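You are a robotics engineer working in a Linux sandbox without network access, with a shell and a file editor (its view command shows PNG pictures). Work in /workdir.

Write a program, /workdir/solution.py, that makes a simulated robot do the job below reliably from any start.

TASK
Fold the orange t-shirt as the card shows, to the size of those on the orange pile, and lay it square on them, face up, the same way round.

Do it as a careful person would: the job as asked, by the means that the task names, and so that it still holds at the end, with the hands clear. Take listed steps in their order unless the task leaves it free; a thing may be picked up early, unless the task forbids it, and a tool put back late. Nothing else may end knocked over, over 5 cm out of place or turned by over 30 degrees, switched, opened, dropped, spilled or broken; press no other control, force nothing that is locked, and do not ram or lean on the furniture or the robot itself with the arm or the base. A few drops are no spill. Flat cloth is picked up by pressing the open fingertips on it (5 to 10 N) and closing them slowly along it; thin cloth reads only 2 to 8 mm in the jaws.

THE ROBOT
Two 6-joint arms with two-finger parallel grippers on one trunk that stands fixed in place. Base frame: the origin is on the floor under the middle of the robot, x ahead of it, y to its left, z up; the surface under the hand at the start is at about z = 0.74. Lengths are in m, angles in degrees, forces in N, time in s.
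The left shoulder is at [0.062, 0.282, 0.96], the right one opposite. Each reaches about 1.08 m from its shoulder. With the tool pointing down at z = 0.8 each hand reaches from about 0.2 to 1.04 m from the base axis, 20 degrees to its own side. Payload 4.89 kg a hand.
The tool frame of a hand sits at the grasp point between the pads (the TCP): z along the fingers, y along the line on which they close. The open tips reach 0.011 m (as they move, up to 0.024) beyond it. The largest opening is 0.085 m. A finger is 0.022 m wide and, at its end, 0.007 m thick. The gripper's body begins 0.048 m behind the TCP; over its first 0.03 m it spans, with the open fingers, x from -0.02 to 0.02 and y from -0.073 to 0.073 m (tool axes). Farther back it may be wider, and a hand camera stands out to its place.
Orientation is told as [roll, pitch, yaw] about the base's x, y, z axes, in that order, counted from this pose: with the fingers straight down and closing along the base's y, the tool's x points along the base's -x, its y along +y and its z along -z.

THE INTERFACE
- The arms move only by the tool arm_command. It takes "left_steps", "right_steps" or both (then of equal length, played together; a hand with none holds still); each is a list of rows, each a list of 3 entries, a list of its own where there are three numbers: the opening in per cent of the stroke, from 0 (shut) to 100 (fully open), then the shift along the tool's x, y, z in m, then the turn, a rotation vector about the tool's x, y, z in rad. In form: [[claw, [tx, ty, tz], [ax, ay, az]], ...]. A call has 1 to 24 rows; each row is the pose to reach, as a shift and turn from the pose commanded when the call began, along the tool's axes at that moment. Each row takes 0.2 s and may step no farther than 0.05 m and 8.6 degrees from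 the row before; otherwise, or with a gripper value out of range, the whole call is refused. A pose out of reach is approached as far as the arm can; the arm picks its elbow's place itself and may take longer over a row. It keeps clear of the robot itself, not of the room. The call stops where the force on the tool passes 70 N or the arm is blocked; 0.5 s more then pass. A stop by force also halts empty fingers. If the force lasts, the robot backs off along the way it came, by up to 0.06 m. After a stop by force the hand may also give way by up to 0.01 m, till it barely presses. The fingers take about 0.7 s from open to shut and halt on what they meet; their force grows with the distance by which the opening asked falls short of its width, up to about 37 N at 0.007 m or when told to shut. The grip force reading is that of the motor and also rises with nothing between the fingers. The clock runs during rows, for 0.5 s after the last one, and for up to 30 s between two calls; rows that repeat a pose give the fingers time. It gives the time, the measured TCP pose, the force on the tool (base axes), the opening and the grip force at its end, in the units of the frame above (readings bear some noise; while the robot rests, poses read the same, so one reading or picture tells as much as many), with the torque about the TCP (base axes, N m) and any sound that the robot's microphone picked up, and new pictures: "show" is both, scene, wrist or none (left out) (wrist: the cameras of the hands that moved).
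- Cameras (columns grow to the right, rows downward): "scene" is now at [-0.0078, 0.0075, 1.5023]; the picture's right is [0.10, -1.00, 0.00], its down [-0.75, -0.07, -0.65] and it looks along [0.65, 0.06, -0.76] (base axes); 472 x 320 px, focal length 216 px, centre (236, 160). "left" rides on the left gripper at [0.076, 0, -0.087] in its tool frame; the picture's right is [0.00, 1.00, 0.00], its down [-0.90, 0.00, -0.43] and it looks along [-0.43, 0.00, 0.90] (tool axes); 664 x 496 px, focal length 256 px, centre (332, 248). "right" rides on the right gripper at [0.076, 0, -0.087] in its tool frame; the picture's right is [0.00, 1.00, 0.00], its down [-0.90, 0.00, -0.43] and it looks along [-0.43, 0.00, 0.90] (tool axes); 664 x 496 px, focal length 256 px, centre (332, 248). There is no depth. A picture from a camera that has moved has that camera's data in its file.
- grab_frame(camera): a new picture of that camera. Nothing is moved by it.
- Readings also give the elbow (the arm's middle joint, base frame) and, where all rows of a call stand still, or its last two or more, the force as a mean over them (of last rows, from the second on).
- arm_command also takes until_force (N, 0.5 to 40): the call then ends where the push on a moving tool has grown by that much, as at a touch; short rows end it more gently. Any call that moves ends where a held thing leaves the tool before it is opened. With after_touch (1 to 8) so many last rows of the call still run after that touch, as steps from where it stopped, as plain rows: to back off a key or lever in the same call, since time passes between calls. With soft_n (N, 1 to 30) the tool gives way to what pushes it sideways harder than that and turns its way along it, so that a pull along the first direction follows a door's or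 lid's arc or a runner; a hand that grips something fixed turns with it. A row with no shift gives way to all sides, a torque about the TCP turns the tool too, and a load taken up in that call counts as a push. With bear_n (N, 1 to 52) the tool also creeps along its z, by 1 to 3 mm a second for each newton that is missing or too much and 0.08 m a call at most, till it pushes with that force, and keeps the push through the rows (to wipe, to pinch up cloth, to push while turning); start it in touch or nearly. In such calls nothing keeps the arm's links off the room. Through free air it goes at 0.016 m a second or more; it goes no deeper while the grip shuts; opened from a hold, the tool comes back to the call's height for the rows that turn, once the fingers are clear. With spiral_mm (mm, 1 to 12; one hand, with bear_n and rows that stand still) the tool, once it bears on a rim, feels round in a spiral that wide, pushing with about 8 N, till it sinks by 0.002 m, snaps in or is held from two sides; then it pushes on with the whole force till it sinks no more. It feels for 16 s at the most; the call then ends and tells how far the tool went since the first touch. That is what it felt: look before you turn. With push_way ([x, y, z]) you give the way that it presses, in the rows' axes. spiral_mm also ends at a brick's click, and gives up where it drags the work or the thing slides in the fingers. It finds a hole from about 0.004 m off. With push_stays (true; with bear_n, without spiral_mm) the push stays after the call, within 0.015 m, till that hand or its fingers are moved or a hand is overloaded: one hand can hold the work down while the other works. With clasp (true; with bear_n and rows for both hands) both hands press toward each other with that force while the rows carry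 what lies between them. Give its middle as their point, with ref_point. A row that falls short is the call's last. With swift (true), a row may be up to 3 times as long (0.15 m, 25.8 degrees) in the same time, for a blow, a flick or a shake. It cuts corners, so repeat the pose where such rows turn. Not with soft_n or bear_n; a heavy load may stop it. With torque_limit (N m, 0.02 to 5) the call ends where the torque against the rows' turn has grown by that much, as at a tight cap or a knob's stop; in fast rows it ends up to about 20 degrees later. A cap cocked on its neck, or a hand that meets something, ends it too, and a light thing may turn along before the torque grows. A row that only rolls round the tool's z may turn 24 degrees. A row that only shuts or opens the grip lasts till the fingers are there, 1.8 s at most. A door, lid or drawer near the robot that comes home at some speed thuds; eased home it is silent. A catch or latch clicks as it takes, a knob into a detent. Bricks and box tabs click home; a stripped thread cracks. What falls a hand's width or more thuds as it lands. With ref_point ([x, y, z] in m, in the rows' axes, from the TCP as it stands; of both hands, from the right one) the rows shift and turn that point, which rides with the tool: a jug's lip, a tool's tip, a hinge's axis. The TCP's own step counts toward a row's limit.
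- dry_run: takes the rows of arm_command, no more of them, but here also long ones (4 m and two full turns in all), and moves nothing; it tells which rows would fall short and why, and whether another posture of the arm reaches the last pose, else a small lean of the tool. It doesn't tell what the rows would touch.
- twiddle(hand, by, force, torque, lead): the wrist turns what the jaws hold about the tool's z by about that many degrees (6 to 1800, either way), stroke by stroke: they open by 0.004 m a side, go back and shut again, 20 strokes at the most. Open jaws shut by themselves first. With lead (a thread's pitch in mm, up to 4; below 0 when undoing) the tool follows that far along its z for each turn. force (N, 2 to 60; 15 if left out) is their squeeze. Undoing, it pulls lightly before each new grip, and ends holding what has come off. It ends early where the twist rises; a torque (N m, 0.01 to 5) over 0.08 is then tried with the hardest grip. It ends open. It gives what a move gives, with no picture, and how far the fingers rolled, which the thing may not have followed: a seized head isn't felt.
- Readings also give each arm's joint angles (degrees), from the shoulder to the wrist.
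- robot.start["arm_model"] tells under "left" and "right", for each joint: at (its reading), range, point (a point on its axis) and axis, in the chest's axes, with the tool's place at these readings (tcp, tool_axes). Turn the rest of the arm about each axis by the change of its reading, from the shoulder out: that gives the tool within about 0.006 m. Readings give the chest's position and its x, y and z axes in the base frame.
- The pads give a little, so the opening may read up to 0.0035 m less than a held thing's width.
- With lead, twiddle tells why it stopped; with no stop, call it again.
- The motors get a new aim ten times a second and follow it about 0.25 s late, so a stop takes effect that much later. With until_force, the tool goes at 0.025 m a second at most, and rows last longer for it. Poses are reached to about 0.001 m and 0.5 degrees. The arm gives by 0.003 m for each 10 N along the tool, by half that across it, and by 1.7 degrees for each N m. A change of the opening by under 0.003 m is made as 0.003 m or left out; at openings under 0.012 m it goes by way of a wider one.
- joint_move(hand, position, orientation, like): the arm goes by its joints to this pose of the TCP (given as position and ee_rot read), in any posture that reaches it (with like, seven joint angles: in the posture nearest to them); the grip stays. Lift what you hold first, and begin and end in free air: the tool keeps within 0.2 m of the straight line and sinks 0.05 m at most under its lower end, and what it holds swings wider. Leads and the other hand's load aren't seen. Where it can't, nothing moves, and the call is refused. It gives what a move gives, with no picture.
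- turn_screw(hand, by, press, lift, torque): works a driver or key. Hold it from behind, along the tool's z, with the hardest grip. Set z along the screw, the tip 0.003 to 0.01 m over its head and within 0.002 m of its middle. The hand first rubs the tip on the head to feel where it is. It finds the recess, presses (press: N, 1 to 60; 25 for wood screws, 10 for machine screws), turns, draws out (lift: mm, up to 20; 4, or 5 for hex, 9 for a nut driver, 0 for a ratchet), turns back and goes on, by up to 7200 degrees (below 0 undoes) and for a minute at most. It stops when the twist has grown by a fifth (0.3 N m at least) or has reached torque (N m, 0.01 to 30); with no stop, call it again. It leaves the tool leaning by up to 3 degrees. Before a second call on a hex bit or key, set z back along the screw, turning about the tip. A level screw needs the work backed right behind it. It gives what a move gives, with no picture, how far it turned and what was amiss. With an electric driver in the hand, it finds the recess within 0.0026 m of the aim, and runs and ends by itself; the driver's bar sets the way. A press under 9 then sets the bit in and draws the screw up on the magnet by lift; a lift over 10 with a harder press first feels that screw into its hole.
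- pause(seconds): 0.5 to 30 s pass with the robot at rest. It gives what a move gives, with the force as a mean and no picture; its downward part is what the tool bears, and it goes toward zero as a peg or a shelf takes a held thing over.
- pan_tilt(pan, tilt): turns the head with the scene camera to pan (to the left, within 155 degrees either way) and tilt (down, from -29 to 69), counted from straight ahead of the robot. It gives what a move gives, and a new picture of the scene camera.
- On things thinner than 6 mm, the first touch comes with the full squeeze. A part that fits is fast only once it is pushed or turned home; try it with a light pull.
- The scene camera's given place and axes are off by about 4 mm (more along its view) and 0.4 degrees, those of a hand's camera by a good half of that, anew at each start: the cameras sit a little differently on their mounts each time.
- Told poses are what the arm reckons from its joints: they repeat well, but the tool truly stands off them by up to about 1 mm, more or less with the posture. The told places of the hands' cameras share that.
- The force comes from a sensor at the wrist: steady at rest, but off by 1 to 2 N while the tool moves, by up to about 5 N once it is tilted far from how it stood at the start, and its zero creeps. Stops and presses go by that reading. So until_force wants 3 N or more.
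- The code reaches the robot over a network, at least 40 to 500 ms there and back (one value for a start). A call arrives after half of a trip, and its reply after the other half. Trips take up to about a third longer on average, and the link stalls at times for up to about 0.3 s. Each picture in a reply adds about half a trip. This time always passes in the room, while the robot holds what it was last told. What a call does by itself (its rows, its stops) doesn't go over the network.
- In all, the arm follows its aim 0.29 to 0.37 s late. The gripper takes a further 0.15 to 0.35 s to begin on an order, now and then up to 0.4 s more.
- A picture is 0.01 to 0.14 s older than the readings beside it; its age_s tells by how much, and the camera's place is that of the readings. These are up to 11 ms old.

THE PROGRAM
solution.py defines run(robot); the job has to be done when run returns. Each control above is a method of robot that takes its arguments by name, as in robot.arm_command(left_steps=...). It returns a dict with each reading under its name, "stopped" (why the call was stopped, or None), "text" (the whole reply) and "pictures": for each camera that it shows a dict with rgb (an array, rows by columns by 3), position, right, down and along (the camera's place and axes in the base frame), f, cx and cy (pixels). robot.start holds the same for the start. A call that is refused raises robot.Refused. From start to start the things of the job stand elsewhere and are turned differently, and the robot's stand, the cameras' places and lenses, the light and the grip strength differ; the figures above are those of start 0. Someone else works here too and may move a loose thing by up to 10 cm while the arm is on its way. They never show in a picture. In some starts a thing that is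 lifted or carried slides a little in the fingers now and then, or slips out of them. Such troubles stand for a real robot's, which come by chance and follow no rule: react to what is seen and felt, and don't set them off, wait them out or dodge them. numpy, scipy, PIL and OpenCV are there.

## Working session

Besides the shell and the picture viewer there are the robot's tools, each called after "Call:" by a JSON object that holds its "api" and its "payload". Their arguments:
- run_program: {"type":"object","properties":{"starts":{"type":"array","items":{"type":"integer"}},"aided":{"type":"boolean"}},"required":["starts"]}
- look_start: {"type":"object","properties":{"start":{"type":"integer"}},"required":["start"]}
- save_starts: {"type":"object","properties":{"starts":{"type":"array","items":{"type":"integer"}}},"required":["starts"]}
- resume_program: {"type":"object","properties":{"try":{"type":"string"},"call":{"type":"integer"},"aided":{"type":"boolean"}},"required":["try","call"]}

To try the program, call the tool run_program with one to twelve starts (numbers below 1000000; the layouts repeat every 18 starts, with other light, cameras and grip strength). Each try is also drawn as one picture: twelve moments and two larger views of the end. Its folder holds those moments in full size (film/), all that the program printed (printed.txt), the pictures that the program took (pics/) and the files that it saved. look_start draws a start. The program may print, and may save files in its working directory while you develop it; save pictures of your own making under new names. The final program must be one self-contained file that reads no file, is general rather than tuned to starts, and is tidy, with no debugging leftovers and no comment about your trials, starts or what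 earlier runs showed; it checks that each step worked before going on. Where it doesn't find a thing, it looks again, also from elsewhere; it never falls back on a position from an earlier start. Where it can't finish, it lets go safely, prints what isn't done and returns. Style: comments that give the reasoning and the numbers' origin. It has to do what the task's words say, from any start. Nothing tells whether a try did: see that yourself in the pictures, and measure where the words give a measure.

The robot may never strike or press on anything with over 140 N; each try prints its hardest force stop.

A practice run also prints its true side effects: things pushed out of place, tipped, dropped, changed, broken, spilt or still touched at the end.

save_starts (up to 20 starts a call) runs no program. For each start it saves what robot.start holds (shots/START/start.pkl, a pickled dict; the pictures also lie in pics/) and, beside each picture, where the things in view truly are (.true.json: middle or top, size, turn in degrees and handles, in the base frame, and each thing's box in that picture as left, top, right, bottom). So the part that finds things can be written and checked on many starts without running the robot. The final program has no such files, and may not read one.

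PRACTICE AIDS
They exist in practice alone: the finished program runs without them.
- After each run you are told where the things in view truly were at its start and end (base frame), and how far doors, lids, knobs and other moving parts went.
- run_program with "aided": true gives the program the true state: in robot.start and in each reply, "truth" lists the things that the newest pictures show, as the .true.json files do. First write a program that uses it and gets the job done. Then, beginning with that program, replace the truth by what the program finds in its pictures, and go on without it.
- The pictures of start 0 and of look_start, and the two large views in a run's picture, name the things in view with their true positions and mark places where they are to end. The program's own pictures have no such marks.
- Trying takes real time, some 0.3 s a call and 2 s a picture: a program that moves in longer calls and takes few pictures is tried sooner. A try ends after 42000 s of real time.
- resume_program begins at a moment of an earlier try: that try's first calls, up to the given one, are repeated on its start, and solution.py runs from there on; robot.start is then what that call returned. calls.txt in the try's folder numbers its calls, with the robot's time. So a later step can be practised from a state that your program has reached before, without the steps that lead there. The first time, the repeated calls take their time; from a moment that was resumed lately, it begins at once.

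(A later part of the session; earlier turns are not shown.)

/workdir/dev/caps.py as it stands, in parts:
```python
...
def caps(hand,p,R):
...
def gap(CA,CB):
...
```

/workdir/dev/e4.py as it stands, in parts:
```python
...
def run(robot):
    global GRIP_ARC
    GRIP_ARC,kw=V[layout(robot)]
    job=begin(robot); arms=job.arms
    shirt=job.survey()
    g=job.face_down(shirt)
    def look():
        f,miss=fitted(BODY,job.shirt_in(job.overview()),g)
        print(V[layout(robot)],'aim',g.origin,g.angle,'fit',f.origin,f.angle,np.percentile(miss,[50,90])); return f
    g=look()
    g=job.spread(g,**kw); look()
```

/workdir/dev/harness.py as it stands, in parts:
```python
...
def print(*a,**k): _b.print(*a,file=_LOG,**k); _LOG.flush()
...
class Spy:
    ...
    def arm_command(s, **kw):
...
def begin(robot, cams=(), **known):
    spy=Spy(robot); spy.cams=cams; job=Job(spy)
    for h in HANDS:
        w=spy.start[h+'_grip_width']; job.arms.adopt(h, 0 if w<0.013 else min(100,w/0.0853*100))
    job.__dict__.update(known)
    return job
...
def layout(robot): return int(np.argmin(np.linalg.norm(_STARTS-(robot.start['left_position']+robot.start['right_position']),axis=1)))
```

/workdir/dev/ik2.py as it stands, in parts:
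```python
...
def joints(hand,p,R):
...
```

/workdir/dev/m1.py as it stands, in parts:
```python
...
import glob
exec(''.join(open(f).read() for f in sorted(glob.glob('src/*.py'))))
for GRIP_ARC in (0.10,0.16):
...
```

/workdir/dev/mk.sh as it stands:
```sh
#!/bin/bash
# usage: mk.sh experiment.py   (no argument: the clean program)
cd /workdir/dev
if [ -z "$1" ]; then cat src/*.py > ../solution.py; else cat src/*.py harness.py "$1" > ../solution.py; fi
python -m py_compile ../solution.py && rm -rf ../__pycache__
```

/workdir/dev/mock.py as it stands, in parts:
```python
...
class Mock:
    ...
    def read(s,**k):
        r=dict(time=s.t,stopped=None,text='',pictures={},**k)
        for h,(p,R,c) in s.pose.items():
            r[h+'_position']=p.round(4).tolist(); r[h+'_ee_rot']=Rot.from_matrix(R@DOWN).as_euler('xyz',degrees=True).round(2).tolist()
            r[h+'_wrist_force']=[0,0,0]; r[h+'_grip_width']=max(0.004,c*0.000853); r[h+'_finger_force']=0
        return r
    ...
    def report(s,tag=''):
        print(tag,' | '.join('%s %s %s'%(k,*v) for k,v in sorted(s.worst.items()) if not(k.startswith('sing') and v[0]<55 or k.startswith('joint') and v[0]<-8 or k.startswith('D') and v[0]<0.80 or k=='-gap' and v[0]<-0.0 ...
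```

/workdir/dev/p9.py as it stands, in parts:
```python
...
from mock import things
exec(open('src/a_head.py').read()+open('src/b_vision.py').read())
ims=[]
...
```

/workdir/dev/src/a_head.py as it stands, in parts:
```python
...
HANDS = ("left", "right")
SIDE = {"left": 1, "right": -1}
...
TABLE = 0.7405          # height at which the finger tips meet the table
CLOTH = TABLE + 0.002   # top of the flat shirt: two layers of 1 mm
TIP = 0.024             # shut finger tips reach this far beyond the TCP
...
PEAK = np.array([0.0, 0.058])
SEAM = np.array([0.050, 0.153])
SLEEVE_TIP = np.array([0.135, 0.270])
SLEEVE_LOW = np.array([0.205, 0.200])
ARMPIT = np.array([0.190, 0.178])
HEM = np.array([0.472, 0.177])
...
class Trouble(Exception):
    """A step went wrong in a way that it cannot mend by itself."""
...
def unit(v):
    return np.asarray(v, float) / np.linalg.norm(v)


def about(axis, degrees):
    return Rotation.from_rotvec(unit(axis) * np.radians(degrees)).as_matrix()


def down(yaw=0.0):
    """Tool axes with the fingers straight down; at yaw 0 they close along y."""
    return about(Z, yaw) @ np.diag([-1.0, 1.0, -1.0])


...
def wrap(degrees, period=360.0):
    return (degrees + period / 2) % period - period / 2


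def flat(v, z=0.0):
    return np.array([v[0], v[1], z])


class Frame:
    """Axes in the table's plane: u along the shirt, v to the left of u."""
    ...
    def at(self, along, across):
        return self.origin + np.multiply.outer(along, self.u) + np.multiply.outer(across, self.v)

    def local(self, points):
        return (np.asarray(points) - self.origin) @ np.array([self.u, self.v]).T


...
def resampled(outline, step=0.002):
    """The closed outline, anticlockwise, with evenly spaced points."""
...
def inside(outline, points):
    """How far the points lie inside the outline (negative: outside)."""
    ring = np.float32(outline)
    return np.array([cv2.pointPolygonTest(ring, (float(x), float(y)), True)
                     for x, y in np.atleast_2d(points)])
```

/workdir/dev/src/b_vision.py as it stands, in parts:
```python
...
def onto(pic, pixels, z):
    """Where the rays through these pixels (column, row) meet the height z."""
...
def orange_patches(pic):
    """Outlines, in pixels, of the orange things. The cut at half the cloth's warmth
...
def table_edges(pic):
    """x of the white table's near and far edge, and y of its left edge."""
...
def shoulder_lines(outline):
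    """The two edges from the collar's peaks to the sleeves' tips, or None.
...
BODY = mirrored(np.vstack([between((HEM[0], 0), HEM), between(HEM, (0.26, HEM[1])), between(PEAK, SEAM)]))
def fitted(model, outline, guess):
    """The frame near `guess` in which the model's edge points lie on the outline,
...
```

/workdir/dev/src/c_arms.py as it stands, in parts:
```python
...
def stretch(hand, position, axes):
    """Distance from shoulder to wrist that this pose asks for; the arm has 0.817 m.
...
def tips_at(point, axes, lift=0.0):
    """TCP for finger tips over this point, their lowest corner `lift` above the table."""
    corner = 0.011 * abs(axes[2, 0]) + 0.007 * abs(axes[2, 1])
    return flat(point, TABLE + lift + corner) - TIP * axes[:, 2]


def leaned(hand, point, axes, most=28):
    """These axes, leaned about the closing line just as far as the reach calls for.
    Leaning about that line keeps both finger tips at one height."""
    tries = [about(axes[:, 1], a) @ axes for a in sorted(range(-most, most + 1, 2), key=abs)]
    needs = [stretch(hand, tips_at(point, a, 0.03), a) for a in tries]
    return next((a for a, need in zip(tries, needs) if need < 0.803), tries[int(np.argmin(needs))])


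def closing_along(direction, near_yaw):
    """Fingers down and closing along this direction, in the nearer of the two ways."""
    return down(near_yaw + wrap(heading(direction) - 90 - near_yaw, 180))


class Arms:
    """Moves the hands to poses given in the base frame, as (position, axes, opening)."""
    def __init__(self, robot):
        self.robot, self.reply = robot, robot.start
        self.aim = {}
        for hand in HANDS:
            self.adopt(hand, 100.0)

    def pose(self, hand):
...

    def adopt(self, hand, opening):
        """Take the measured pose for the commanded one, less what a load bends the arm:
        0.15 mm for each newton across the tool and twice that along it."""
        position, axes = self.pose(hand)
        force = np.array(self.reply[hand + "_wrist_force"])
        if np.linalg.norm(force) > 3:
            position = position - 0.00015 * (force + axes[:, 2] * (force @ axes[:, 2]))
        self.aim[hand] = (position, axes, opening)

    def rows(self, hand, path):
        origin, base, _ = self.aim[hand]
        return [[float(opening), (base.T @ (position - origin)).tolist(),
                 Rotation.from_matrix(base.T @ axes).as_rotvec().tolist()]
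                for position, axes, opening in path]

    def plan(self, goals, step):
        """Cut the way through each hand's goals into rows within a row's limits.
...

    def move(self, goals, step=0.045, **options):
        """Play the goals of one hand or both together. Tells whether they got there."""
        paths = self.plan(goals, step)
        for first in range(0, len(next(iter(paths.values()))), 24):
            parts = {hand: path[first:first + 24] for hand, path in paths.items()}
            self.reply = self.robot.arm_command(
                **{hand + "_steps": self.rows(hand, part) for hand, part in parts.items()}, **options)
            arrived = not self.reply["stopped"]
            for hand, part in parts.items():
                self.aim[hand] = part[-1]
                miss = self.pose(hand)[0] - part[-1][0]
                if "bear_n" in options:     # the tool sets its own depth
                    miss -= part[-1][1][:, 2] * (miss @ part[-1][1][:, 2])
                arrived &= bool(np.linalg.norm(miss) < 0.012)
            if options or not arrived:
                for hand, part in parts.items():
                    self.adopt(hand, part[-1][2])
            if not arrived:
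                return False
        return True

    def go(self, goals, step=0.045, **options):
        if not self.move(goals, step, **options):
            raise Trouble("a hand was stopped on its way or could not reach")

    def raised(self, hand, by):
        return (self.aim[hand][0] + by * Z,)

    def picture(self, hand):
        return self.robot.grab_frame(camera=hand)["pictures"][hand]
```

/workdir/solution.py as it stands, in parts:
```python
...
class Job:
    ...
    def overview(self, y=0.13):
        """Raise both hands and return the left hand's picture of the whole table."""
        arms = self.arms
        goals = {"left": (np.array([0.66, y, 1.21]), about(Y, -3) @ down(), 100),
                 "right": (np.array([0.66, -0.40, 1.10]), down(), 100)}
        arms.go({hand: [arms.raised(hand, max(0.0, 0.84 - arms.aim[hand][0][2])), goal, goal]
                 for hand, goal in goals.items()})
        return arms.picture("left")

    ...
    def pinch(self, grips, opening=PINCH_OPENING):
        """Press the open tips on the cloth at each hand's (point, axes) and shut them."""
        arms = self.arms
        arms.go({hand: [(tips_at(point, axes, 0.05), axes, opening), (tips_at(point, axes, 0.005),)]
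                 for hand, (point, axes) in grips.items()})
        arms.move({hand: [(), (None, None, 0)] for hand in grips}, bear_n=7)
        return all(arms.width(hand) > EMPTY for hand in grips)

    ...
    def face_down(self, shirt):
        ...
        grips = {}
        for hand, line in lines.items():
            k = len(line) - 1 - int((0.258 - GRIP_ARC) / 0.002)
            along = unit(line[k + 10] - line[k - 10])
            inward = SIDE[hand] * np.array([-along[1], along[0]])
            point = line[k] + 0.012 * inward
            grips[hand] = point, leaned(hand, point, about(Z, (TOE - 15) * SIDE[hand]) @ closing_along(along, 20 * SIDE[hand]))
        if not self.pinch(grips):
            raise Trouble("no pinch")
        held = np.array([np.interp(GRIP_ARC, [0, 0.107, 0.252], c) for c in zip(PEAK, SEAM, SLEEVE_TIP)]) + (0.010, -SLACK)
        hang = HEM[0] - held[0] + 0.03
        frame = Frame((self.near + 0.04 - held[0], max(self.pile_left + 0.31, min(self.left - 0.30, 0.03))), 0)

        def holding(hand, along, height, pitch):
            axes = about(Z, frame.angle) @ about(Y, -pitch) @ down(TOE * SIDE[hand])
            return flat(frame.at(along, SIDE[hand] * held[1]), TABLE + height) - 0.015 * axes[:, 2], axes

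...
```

View /workdir/dev/out/a.png

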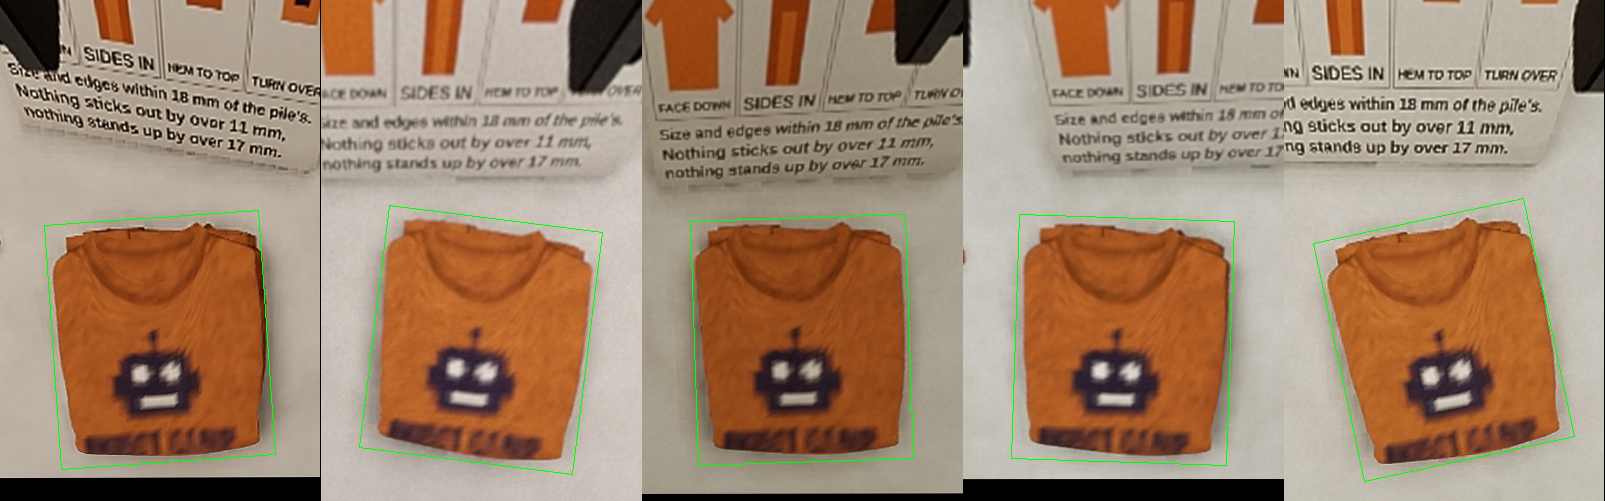

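```bash
cd /workdir/dev; cp src/d_job.py d_job_old.py; python - <<'E'
s=open('src/c_arms.py').read()
a=s.index("    def move(self"); b=s.index("    def go(self")
s=s[:a]+'''    def move(self, goals, step=0.045, **options):
        """Play the goals of one hand or both together. Tells whether they got there."""
        paths = self.plan(goals, step)
        for first in range(0, len(next(iter(paths.values()))), 24):
            parts = {hand: path[first:first + 24] for hand, path in paths.items()}
            self.reply = self.robot.arm_command(
                **{hand + "_steps": self.rows(hand, part) for hand, part in parts.items()}, **options)
            cut_short = bool(self.reply["stopped"]) or "out of reach" in self.reply["text"]
            worst = 0.0
            for hand, part in parts.items():
                position, axes, opening = part[-1]
                reached, turned = self.unloaded(hand)
                if "bear_n" in options:     # the tool sets its own depth
                    position = position + axes[:, 2] * ((reached - position) @ axes[:, 2])
                miss = np.linalg.norm(reached - position)
                astray = cut_short or miss > 0.005
                self.aim[hand] = (reached, turned, opening) if astray else (position, axes, opening)
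                worst = max(worst, miss)
            if self.reply["stopped"] or worst > 0.015:
                return False
        return True

'''+s[b:]
a=s.index("    def adopt(self"); b=s.index("    def rows(self")
s=s[:a]+'''    def unloaded(self, hand):
        """The measured pose, less what a load bends the arm: 0.15 mm for each newton
        across the tool and twice that along it."""
        position, axes = self.pose(hand)
        force = np.array(self.reply[hand + "_wrist_force"])
        if np.linalg.norm(force) > 3:
            position = position - 0.00015 * (force + axes[:, 2] * (force @ axes[:, 2]))
        return position, axes

'''+s[b:]
s=s.replace('''        self.aim = {}
        for hand in HANDS:
            self.adopt(hand, 100.0)
''','''        self.aim = {hand: (*self.pose(hand), 100.0) for hand in HANDS}
''')
s=s.replace('''def leaned(hand, point, axes, most=28):''','''def leaned(hand, point, axes, most=30):''')
open('src/c_arms.py','w').write(s)
s=open('harness.py').read()
s=s.replace("job.arms.adopt(h, 0 if w<0.013 else min(100,w/0.0853*100))","job.arms.aim[h]=(*job.arms.unloaded(h), 0 if w<0.025 else min(100,w/0.0853*100))")
open('harness.py','w').write(s)
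s=open('src/b_vision.py').read()
s+='''
def boxed(outline, angle):
    """The smallest rectangle round an outline: its frame, with the origin in the middle
    of one end and u nearest to this angle, its length and its width."""
    turn = cv2.minAreaRect(np.float32(outline))[2]
    axes = Frame((0, 0), angle + wrap(turn - angle, 90))
    low, high = axes.local(outline).min(0), axes.local(outline).max(0)
    return Frame(axes.at(low[0], (low[1] + high[1]) / 2), axes.angle), *(high - low)


'''
open('src/b_vision.py','w').write(s)
E
cat > src/d_job.py <<'E'
# ----------------------------------------------------------------- the job

ASKEW = 21.0
PINCH_OPENING = 42      # per cent
EMPTY = 0.0008
P = dict(arc=0.16, slack1=0.02, across=0.163, slack2=0.006, start=-0.04, top=0.50, pitch2=30, step2=0.03, toe2=0, up2=0.07,
         side_end=150, side_roll=40, side_arc=0.8, side_in=0.012, side_open=42, side_loop=0.004, hem_along=0.44, hem_turn=20,
         press=4, hem_end=165, hem_roll=25, hem_in=0.024, hem_open=42, hem_across=0.078, hem_short=0.008,
         over=0.055, grasp_pitch=55, grasp_across=0.075, lay_pitch=0, lay_z=0.008, lay_in=0.0)


class Job:
    def __init__(self, robot):
        self.arms = Arms(robot)
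        self.pile = None

    # ---- looking

    def overview(self, y=0.13):
        """Raise both hands and return the left hand's picture of the whole table."""
        arms = self.arms
        goals = {"left": (np.array([0.66, y, 1.21]), about(Y, -3) @ down(), 100),
                 "right": (np.array([0.66, -0.40, 1.10]), down(), 100)}
        arms.go({hand: [arms.raised(hand, max(0.0, 0.86 - arms.aim[hand][0][2])), goal, goal]
                 for hand, goal in goals.items()})
        return arms.picture("left")

    def patches_on_table(self, pic):
        outlines = [(onto(pic, patch, CLOTH), patch) for patch in orange_patches(pic)]
        return [patch for outline, patch in outlines
                if outline[:, 0].min() < self.far - 0.05 and outline[:, 1].min() < self.left - 0.05]

    def shirt_in(self, pic, z=CLOTH):
        outlines = [onto(pic, patch, z) for patch in self.patches_on_table(pic)]
        outlines = [o for o in outlines if self.pile is None or inside(o, self.pile.at(0.12, 0))[0] < 0]
        return resampled(max(outlines, key=area))

    def find_pile(self, shirt):
        pic = self.arms.picture("right")
        outlines = [onto(pic, patch, 0.765) for patch in self.patches_on_table(pic)]
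        pile = max((o for o in outlines if inside(shirt, o.mean(0))[0] < -0.05), key=area)
        self.pile, self.length, self.width = boxed(pile, 0)
        self.pile_left = pile[:, 1].max()

    def survey(self):
        pic = self.overview()
        self.near, self.far, self.left = table_edges(pic)
        shirt = self.shirt_in(pic)
        self.find_pile(shirt)
        return shirt

    # ---- cloth handling

    def pinch(self, grips, opening=PINCH_OPENING):
        """Press the open tips on the cloth at each hand's (point, axes) and shut them."""
        arms = self.arms
        arms.go({hand: [(tips_at(point, axes, 0.08), axes, opening), (tips_at(point, axes, 0.006),)]
                 for hand, (point, axes) in grips.items()})
        arms.move({hand: [(), (None, None, 0)] for hand in grips}, bear_n=7)
        if not all(arms.width(hand) > EMPTY for hand in grips):
            raise Trouble("no pinch")

    def fold(self, grips, line, way, end, roll, arc=0.8, opening=42):
        arms = self.arms
        self.pinch({hand: grip[:2] for hand, grip in grips.items()}, opening)
        hinge, goals, away = np.cross(Z, flat(way)), {}, {}
        for hand, (point, axes, upright) in grips.items():
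            radius = (line - point) @ way
            last = about(hinge, roll) @ upright
            turn = Rotation.from_matrix(last @ axes.T).as_rotvec()
            goals[hand] = []
            for angle in np.linspace(0, end, 7)[1:]:
                turned = Rotation.from_rotvec(turn * angle / end).as_matrix() @ axes
                height = arc * radius * np.sin(np.radians(angle))
                ahead = -radius * np.cos(np.radians(angle))
                goals[hand].append((tips_at(point + way * (radius + ahead), turned, height), turned))
            away[hand] = [(goals[hand][-1][0] + flat(0.02 * way, 0.03),), (goals[hand][-1][0] + flat(0.02 * way, 0.07),)]
        arms.go(goals, step=0.025)
        arms.go({hand: [(None, None, 40)] for hand in HANDS})
        arms.go(away, step=0.025)

    def slide(self, now, goal, spots):
        arms = self.arms

        def pose(hand, t, lift):
            frame = Frame(now.origin + t * (goal.origin - now.origin), now.angle + t * (goal.angle - now.angle))
            along, across, yaw = spots[hand]
            axes = down(frame.angle + yaw)
            return tips_at(frame.at(along, across), axes, lift), axes, 30

        arms.go({hand: [pose(hand, 0, 0.08), pose(hand, 0, 0.014)] for hand in HANDS})
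        arms.move({hand: [()] for hand in HANDS}, bear_n=P["press"])
        lifts = {hand: arms.aim[hand][0][2] - pose(hand, 0, 0)[0][2] for hand in HANDS}
        arms.move({hand: [pose(hand, t, lifts[hand]) for t in (1 / 3, 2 / 3, 1)] for hand in HANDS}, step=0.015, bear_n=P["press"])
        arms.go({hand: [arms.raised(hand, 0.05)] for hand in HANDS}, step=0.025)

    # ---- step 1

    def face_down(self, shirt):
        arms = self.arms
        lines = dict(zip(("right", "left"), shoulder_lines(shirt)))
        grips = {}
        for hand, line in lines.items():
            k = len(line) - 1 - int((0.258 - P["arc"]) / 0.002)
            along = unit(line[k + 10] - line[k - 10])
            inward = SIDE[hand] * np.array([-along[1], along[0]])
            point = line[k] + 0.012 * inward
            grips[hand] = point, leaned(hand, point, closing_along(along, 20 * SIDE[hand]))
        self.pinch(grips)
        held = np.array([np.interp(P["arc"], [0, 0.107, 0.252], c) for c in zip(PEAK, SEAM, SLEEVE_TIP)]) + (0.010, -P["slack1"])
        hang = HEM[0] - held[0] + 0.03
        frame = Frame((self.near + 0.07 - held[0], max(self.pile_left + 0.29, min(self.left - 0.30, 0.0))), 0)

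        def holding(hand, along, height, pitch):
            axes = about(Z, frame.angle) @ about(Y, -pitch) @ down(15 * SIDE[hand])
            return flat(frame.at(along, SIDE[hand] * held[1]), TABLE + height) - 0.015 * axes[:, 2], axes

        arms.go({hand: [arms.raised(hand, 0.05), holding(hand, 0.34, 0.27, 35),
                        holding(hand, 0.50, hang + 0.04, 65), (), (), ()] for hand in HANDS})
        arms.go({hand: [holding(hand, 0.50, hang - 0.02, 65), holding(hand, held[0] + 0.14, 0.15, 55),
                        holding(hand, held[0] + 0.03, 0.07, 45), holding(hand, held[0], 0.05, 42)]
                 for hand in HANDS}, step=0.035)
        arms.go({hand: [(None, None, 40)] for hand in HANDS})
        arms.go({hand: [holding(hand, held[0] - 0.02, 0.08, 38), holding(hand, held[0], 0.14, 25)] for hand in HANDS})
        return frame

    def spread(self, now):
        arms = self.arms
        frame = Frame((self.near + 0.033, max(self.pile_left + 0.225, min(self.left - 0.33, 0.02))), ASKEW)
        held, across, start, top, pitch = HEM[0] - 0.012, P["across"], P["start"], P["top"], P["pitch2"]
        grips = {}
        for hand in HANDS:
            point = now.at(held, SIDE[hand] * across)
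            grips[hand] = point, leaned(hand, point, down(now.angle))
        self.pinch(grips)

        def holding(hand, along, height, pitch=None):
            point = frame.at(along, SIDE[hand] * (across - P["slack2"]))
            axes = down(frame.angle)
            axes = leaned(hand, point, axes) if pitch is None else about(flat(frame.v), -pitch) @ axes
            if pitch is not None and height > 0.2:
                axes = about(Z, P["toe2"] * SIDE[hand]) @ axes
            return tips_at(point, axes, height), axes

        arms.go({hand: [arms.raised(hand, 0.05), holding(hand, 0.18, 0.30, pitch),
                        holding(hand, start, top, pitch), (), (), (), ()] for hand in HANDS})
        arms.go({hand: [holding(hand, start + 0.08, top - P["up2"], pitch), holding(hand, 0.30, 0.14, 30),
                        holding(hand, held - 0.05, 0.035), holding(hand, held, 0.012)] for hand in HANDS}, step=P["step2"])
        arms.go({hand: [(None, None, 40)] for hand in HANDS})
        arms.go({hand: [arms.raised(hand, 0.05)] for hand in HANDS}, step=0.025)
        return frame

    # ---- step 2

    def side_in(self, frame, shirt, side):
        edge = frame.local(shirt) * (1, side)
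        sleeve = edge[(edge[:, 0] < 0.26) & (edge[:, 1] > 0.12)]
        for across in np.arange(sleeve[:, 1].max() - P["side_in"], 0.13, -0.002):
            chord = sleeve[sleeve[:, 1] > across, 0]
            if np.ptp(chord) > 0.055:
                break
        cuff = frame.at((chord.min() + chord.max()) / 2, side * across)
        band = edge[(abs(edge[:, 0] - P["hem_along"]) < 0.015) & (edge[:, 1] > 0)]
        hem = frame.at(P["hem_along"], side * (np.median(band[:, 1]) - P["side_in"]))
        grips = {}
        for hand, point in (("right", cuff), ("left", hem)):
            turn = P["hem_turn"] if (hand, side) == ("left", -1) else 0
            upright = down(frame.angle - 90 * side + turn)
            grips[hand] = point, leaned(hand, point, upright), upright
        self.fold(grips, frame.at(0, side * (self.width / 2 - P["side_loop"])), -side * frame.v,
                  P["side_end"], P["side_roll"], P["side_arc"], P["side_open"])

    # ---- step 3

    def square_up(self, strip):
        goal = Frame((self.near + 0.012, 0.0), 0)
        self.slide(strip, goal, {"right": (0.11, -0.04, 0), "left": (0.37, 0.04, 0)})
        return goal

    def hem_to_top(self, strip, length):
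        grips = {}
        for hand in HANDS:
            point = strip.at(length - P["hem_in"], SIDE[hand] * P["hem_across"])
            upright = about(flat(strip.u), -10 * SIDE[hand]) @ down(strip.angle - 90 * SIDE[hand])
            grips[hand] = point, upright, upright
        self.fold(grips, strip.at((length + P["hem_short"]) / 2, 0), -strip.u, P["hem_end"], P["hem_roll"], 0.8, P["hem_open"])

    # ---- step 4

    def to_edge(self, pack):
        goal = Frame((self.near - P["over"], 0.0), 0)
        self.slide(pack, goal, {hand: (0.15, 0.07 * SIDE[hand], -90 * SIDE[hand]) for hand in HANDS})
        return goal

    def turn_over(self, pack, length):
        arms, across = self.arms, P["grasp_across"]
        depth = self.near - 0.012 - pack.origin[0]

        def axes_of(hand, angle, pitch, splay):
            return about(Z, angle) @ about(Y, -pitch) @ about(X, -SIDE[hand] * splay) @ down(90)

        last = (self.length + length) / 2 - depth - 0.005 + P["lay_in"]
        splay, shift = {"right": 15}, np.zeros(2)
        for splay["left"], back in [(a, 0) for a in range(15, 46, 5)] + [(45, b) for b in np.arange(0.01, 0.1, 0.01)]:
            shift = back * unit((-0.8, 0.6))
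            axes = axes_of("left", self.pile.angle, P["lay_pitch"], splay["left"])
            if stretch("left", flat(self.pile.at(last + shift[0], across + shift[1]), 0.80) - TIP * axes[:, 2], axes) < 0.803:
                break

        def grasping(hand, back, z, opening):
            axes = axes_of(hand, pack.angle, P["grasp_pitch"], min(splay[hand], 30))
            return flat(pack.at(depth - back, SIDE[hand] * across), z) - TIP * axes[:, 2], axes, opening

        arms.go({hand: [grasping(hand, 0.03, 0.90, 100), grasping(hand, 0.075, 0.80, 100), grasping(hand, 0.07, 0.742, 100),
                        grasping(hand, 0.0, 0.738, 100)] for hand in HANDS}, step=0.035)
        arms.go({hand: [grasping(hand, 0.0, 0.742, 50), grasping(hand, 0.0, 0.744, 0), ()] for hand in HANDS})
        hang = length - depth

        def holding(hand, frame, along, z, pitch):
            axes = axes_of(hand, frame.angle, pitch, splay[hand] if frame is not pack else min(splay[hand], 30))
            return flat(frame.at(along, SIDE[hand] * across), z) - TIP * axes[:, 2], axes

        top = 0.781
        place = Frame(self.pile.at(*shift), self.pile.angle)
        first = last - hang - 0.005
        arms.go({hand: [holding(hand, pack, depth + 0.03, 0.80, 45), holding(hand, pack, depth + 0.13, 0.92, 15),
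                        holding(hand, pack, depth + 0.16, top + hang + 0.04, 0),
                        holding(hand, place, first, top + hang + 0.04, 0), (), ()] for hand in HANDS}, step=0.035)
        arms.go({hand: [holding(hand, place, first + hang * np.sin(a), top + P["lay_z"] + 0.93 * hang * np.cos(a), P["lay_pitch"] * a / 1.57)
                        for a in np.radians([5, 20, 35, 50, 65, 78])] + [holding(hand, place, last, top + P["lay_z"], P["lay_pitch"])]
                 for hand in HANDS}, step=0.02)

        def let_go(hands):
            arms.go({hand: [(None, None, 55)] for hand in hands})
            arms.go({hand: [(arms.aim[hand][0] + flat(0.025 * place.u, 0.03) * (1 if hand == "right" else 0.5) - 0.02 * arms.aim[hand][1][:, 2],),
                            (arms.aim[hand][0] + flat(0.01 * place.u, 0.05) - 0.08 * arms.aim[hand][1][:, 2],)] for hand in hands}, step=0.02)

        if shift.any():
            let_go(["left"])
            arms.go({"right": [holding("right", self.pile, last, top + P["lay_z"], P["lay_pitch"])]}, step=0.01)
            let_go(["right"])
        else:
            let_go(HANDS)

    def do(self):
        shirt = self.survey()
        frame = self.face_down(shirt)
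        frame, _ = fitted(BODY, self.shirt_in(self.overview()), frame)
        frame = self.spread(frame)
        shirt = self.shirt_in(self.overview())
        frame, _ = fitted(BODY, shirt, frame)
        self.side_in(frame, shirt, -1)
        shirt = self.shirt_in(self.overview())
        frame, _ = fitted(BODY[BODY[:, 1] > -0.09], shirt, frame)
        self.side_in(frame, shirt, 1)
        strip, length, width = boxed(self.shirt_in(self.overview()), frame.angle)
        print("strip", strip.origin, strip.angle, length, width)
        strip = self.square_up(strip)
        strip, length, width = boxed(self.shirt_in(self.overview()), strip.angle)
        print("strip", strip.origin, strip.angle, length, width)
        self.hem_to_top(strip, length)
        pack, length, width = boxed(self.shirt_in(self.overview(), 0.748), strip.angle)
        print("pack", pack.origin, pack.angle, length, width)
        pack = self.to_edge(pack)
        shirt = self.shirt_in(self.overview(), 0.748)
        pack, seen, width = boxed(shirt, pack.angle)
        pack = Frame(pack.at(seen - length, 0), pack.angle)
        print("pack", pack.origin, pack.angle, seen, width)
        self.find_pile(shirt)
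        self.turn_over(pack, length)
        self.overview()
        self.arms.picture("right")


E
cat > m2.py <<'E'
from mock import *
import glob,sys
exec(''.join(open(f).read() for f in sorted(glob.glob('src/*.py'))+['harness.py',sys.argv[1]]))
import io,contextlib,builtins
T=np.array([PEAK,SEAM,SLEEVE_TIP,SLEEVE_LOW,ARMPIT,HEM]); T=np.vstack([T,T[::-1]*(1,-1),[[0.025,0]]])
def hook(name,after):
    old=getattr(Job,name)
    def new(self,*a,**k):
        m.report('  look') if 0 else None
        r=old(self,*a,**k); after(r,*a); m.report('  %d %s'%(i,name)); return r
    setattr(Job,name,new)
def st(f,pts): m.f=f; m.pts=pts; m.shirt=f.at(*pts.T)
def cut(r,f,s,side):
    p=m.pts.copy(); p[p[:,1]*side>0.105,1]=0.105*side; st(m.f,p)
hook('face_down',lambda r,*a: st(r,T)); hook('spread',lambda r,*a: st(r,T)); hook('side_in',cut)
hook('square_up',lambda r,*a: st(r,m.pts)); hook('hem_to_top',lambda r,*a: st(m.f,np.array([[0,.105],[.24,.105],[.24,-.105],[0,-.105]])))
hook('to_edge',lambda r,*a: st(r,m.pts)); hook('turn_over',lambda r,*a: None)
_rep=Mock.report
def rep(s,tag):
    with contextlib.redirect_stdout(io.StringIO()) as o: _rep(s,tag)
    if o.getvalue().strip()!=tag.strip(): builtins.print(o.getvalue(),end='')
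Mock.report=rep
P0=dict(P) if 'P' in globals() else None
for i in map(int,sys.argv[2:]):
    if P0: P.update(P0)
    m=Mock(i); run(m); m.report('  %d end'%i)
E
cat > e5.py <<'E'
V={}
def run(robot):
    P.update(V.get(layout(robot),{}))
    job=begin(robot)
    try: job.do()
    except Exception as e:
        import traceback; print(traceback.format_exc()); _b.print('ERR',repr(e))
E
python m2.py e5.py 0 1 7 9 2>&1 | cut -c1-260
```

```text
  0 side_in -gap -0.062 elbow-w2 call 25 row 3 | D left 0.806 call 21 row 16 | D right 0.802 call 19 row 0
  0 side_in -gap -0.062 elbow-w2 call 26 row 0 | D left 0.851 call 32 row 3
  0 square_up D left 0.851 call 33 row 0
  0 to_edge -gap -0.048 w2-w2 call 51 row 1
  0 turn_over -gap 0.026 elbow-elbow call 55 row 19
  1 spread D right 0.805 call 18 row 1
  1 side_in -gap -0.061 elbow-w2 call 25 row 3 | D left 0.808 call 21 row 16 | D right 0.808 call 19 row 0
  1 side_in -gap -0.061 elbow-w2 call 26 row 0 | D left 0.855 call 32 row 3
  1 square_up D left 0.855 call 33 row 0
  1 to_edge -gap -0.048 w2-w2 call 51 row 1
  1 turn_over -gap -0.048 w2-w2 call 52 row 0 | joint left 10.757 q4 call 55 row 19
  7 spread D right 0.8 call 15 row 22
  7 side_in D left 0.804 call 21 row 16 | D right 0.803 call 19 row 0
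  7 side_in D left 0.876 call 32 row 3
  7 square_up D left 0.876 call 33 row 0
  7 to_edge -gap -0.048 w2-w2 call 51 row 1
  7 turn_over -gap -0.048 w2-w2 call 52 row 0 | joint left 10.757 q4 call 55 row 19
  9 spread D right 0.803 call 18 row 1
  9 side_in -gap -0.061 elbow-w2 call 25 row 3 | D left 0.802 call 21 row 16 | D right 0.806 call 19 row 0
  9 side_in -gap -0.061 elbow-w2 call 26 row 0 | D left 0.847 call 32 row 3
  9 square_up D left 0.847 call 33 row 0
  9 to_edge -gap -0.048 w2-w2 call 51 row 1
  9 turn_over -gap 0.026 elbow-elbow call 55 row 19
```

```bash
cd /workdir/dev; cat > p10.py <<'E'
import numpy as np
from ik2 import joints
from caps import caps,gap
exec(open('src/a_head.py').read())
for p in (45,50,55,60):
  for y0 in (-0.06,0,0.06):
    out=''
    for gl,gr,zl,zr in ((15,15,0,0),(25,25,0,0),(30,15,0,0),(35,25,0,0),(0,0,15,15),(0,0,25,25),(15,5,15,15)):
        G=[];Q=[]
        for back in (0,0.035):
            C={}
            for h,g,z in (('left',gl,zl),('right',gr,zr)):
                R=about(Z,-SIDE[h]*z)@about(Y,-p)@about(X,-SIDE[h]*g)@down(90)
                P=np.array([0.418-back,y0+SIDE[h]*0.075,0.74])-TIP*R[:,2]
                C[h]=caps(h,P,R)[0]; q,D=joints(h,P,R); Q.append(q)
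            G.append(gap(C['left'],C['right'])[0])
        Q=np.array(Q); out+='| %5.3f %3.0f %3.0f '%(min(G),Q[:,2].max(),Q[:,3].max())
    print(p,'%5.2f'%y0,out)
E
python p10.py
```

```text
45 -0.06 | 0.075 154 260 | 0.119 156 273 | 0.113 154 260 | 0.126 156 273 | 0.057 153 251 | 0.091 155 258 | 0.103 154 257 
45  0.00 | 0.075 147 244 | 0.119 149 258 | 0.113 150 264 | 0.126 150 268 | 0.057 145 236 | 0.091 148 243 | 0.103 150 252 
45  0.06 | 0.075 154 260 | 0.119 156 273 | 0.113 157 277 | 0.126 157 279 | 0.057 153 251 | 0.091 155 258 | 0.103 157 265 
50 -0.06 | 0.075 152 268 | 0.119 154 282 | 0.091 152 268 | 0.126 154 282 | 0.061 151 261 | 0.096 154 269 | 0.107 153 267 
50  0.00 | 0.045 145 252 | 0.092 148 266 | 0.113 148 271 | 0.126 149 275 | 0.047 144 245 | 0.078 147 254 | 0.107 149 261 
50  0.06 | 0.075 152 268 | 0.119 154 282 | 0.113 155 286 | 0.126 155 288 | 0.061 151 261 | 0.096 154 269 | 0.107 156 276 
55 -0.06 | 0.075 150 276 | 0.119 152 289 | 0.066 150 276 | 0.126 152 289 | 0.064 150 270 | 0.101 152 280 | 0.108 151 277 
55  0.00 | 0.010 143 259 | 0.064 146 273 | 0.106 146 278 | 0.126 147 282 | 0.010 143 254 | 0.048 146 263 | 0.083 148 270 
55  0.06 | 0.075 150 276 | 0.119 152 289 | 0.113 152 293 | 0.126 153 295 | 0.064 150 270 | 0.101 152 280 | 0.111 154 286 
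60 -0.06 | 0.075 147 282 | 0.119 149 295 | 0.044 147 282 | 0.126 149 295 | 0.067 147 278 | 0.106 150 288 | 0.092 149 285 
60  0.00 | -0.021 141 266 | 0.039 143 279 | 0.086 144 284 | 0.118 145 288 | -0.022 141 262 | 0.025 144 271 | 0.062 145 278 
60  0.06 | 0.075 147 282 | 0.119 149 295 | 0.113 150 299 | 0.126 150 301 | 0.067 147 278 | 0.106 150 288 | 0.114 151 294 
```

```bash
cd /workdir/dev; python - <<'E'
s=open('src/d_job.py').read()
s=s.replace("grasp_pitch=55","grasp_pitch=48").replace('{"right": 15}','{"right": 18}').replace("range(15, 46, 5)","range(20, 46, 5)")
s=s.replace("grasping(hand, 0.075, 0.80, 100), grasping(hand, 0.07, 0.742, 100)","grasping(hand, 0.04, 0.80, 100), grasping(hand, 0.04, 0.742, 100)")
s=s.replace('Frame((self.near - P["over"], 0.0), 0)','Frame((self.near - P["over"], -0.008), 0)').replace("(0.15, 0.07 * SIDE[hand]","(0.15, 0.078 * SIDE[hand]")
s=s.replace("""            last = about(hinge, roll) @ upright
""","""            rolled = [about(hinge, a) @ about(flat(way), b) @ upright for a in range(roll, -1, -5) for b in (0, 8, -8, 16, -16)]
            target = point + way * 2 * radius
            last = next((a for a in rolled if stretch(hand, tips_at(target, a, 0.06), a) < 0.80), axes)
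""")
open('src/d_job.py','w').write(s)
E
cat > e5.py <<'E'
V={0:{},
1:dict(slack2=0.002,side_end=135,hem_end=155),
2:dict(across=0.168,slack2=0.003,side_end=165,side_roll=45),
3:dict(top=0.45,start=0.0,side_end=150,side_roll=25,hem_roll=40),
4:dict(pitch2=10,side_in=0.008,side_open=35,hem_open=35,hem_in=0.02),
5:dict(pitch2=45,side_in=0.016,hem_end=172),
6:dict(toe2=20,side_end=135,side_roll=45,side_arc=0.9),
7:dict(toe2=-20),
8:dict(start=-0.10,top=0.47,up2=0.10,pitch2=20,side_end=165,side_arc=0.9),
9:dict(step2=0.048,up2=0.05,arc=0.20,lay_pitch=-15),
10:dict(arc=0.21,top=0.42,start=0.03,side_open=50,hem_open=50,hem_in=0.028),
11:dict(slack2=0.0,step2=0.02,lay_pitch=-15,side_end=140)}
def run(robot):
    P.update(V.get(layout(robot),{}))
    job=begin(robot)
    try: job.do()
    except Exception as e:
        import traceback; print(traceback.format_exc()); _b.print('ERR',repr(e))
E
python m2.py e5.py 0 1 2 3 4 5 6 7 8 9 10 11 2>&1 | sed 's/| D [a-z]* 0.80[0-9]* call [0-9]* row [0-9]*//g; s/ D [a-z]* 0.80[0-9]* call [0-9]* row [0-9]*//g; s/-gap -0.0[56][0-9]* [a-z0-9-]* call [0-9]* row [0-9]*//' | awk 'NF>3' | cut -c1-200; ./mk.sh e5.py
```

```text
  1 turn_over  | joint left -5.335 q4 call 55 row 18
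  2 turn_over  | D left 0.8 call 60 row 0 | joint left -5.335 q4 call 55 row 18
  4 side_in  | D left 0.8 call 21 row 16 
  4 turn_over  | joint left -5.335 q4 call 56 row 18
  6 turn_over   | joint left -5.334 q4 call 55 row 18
  7 spread D right 0.8 call 15 row 22
  7 side_in D left 0.811 call 32 row 3
  7 square_up D left 0.811 call 33 row 0
  7 turn_over  | joint left -5.331 q4 call 55 row 18
  10 turn_over  | joint left -5.335 q4 call 54 row 18
  11 turn_over  | D left 0.8 call 60 row 7 | joint left -5.334 q4 call 55 row 18
  11 end D left 0.8 call 61 row 0
```

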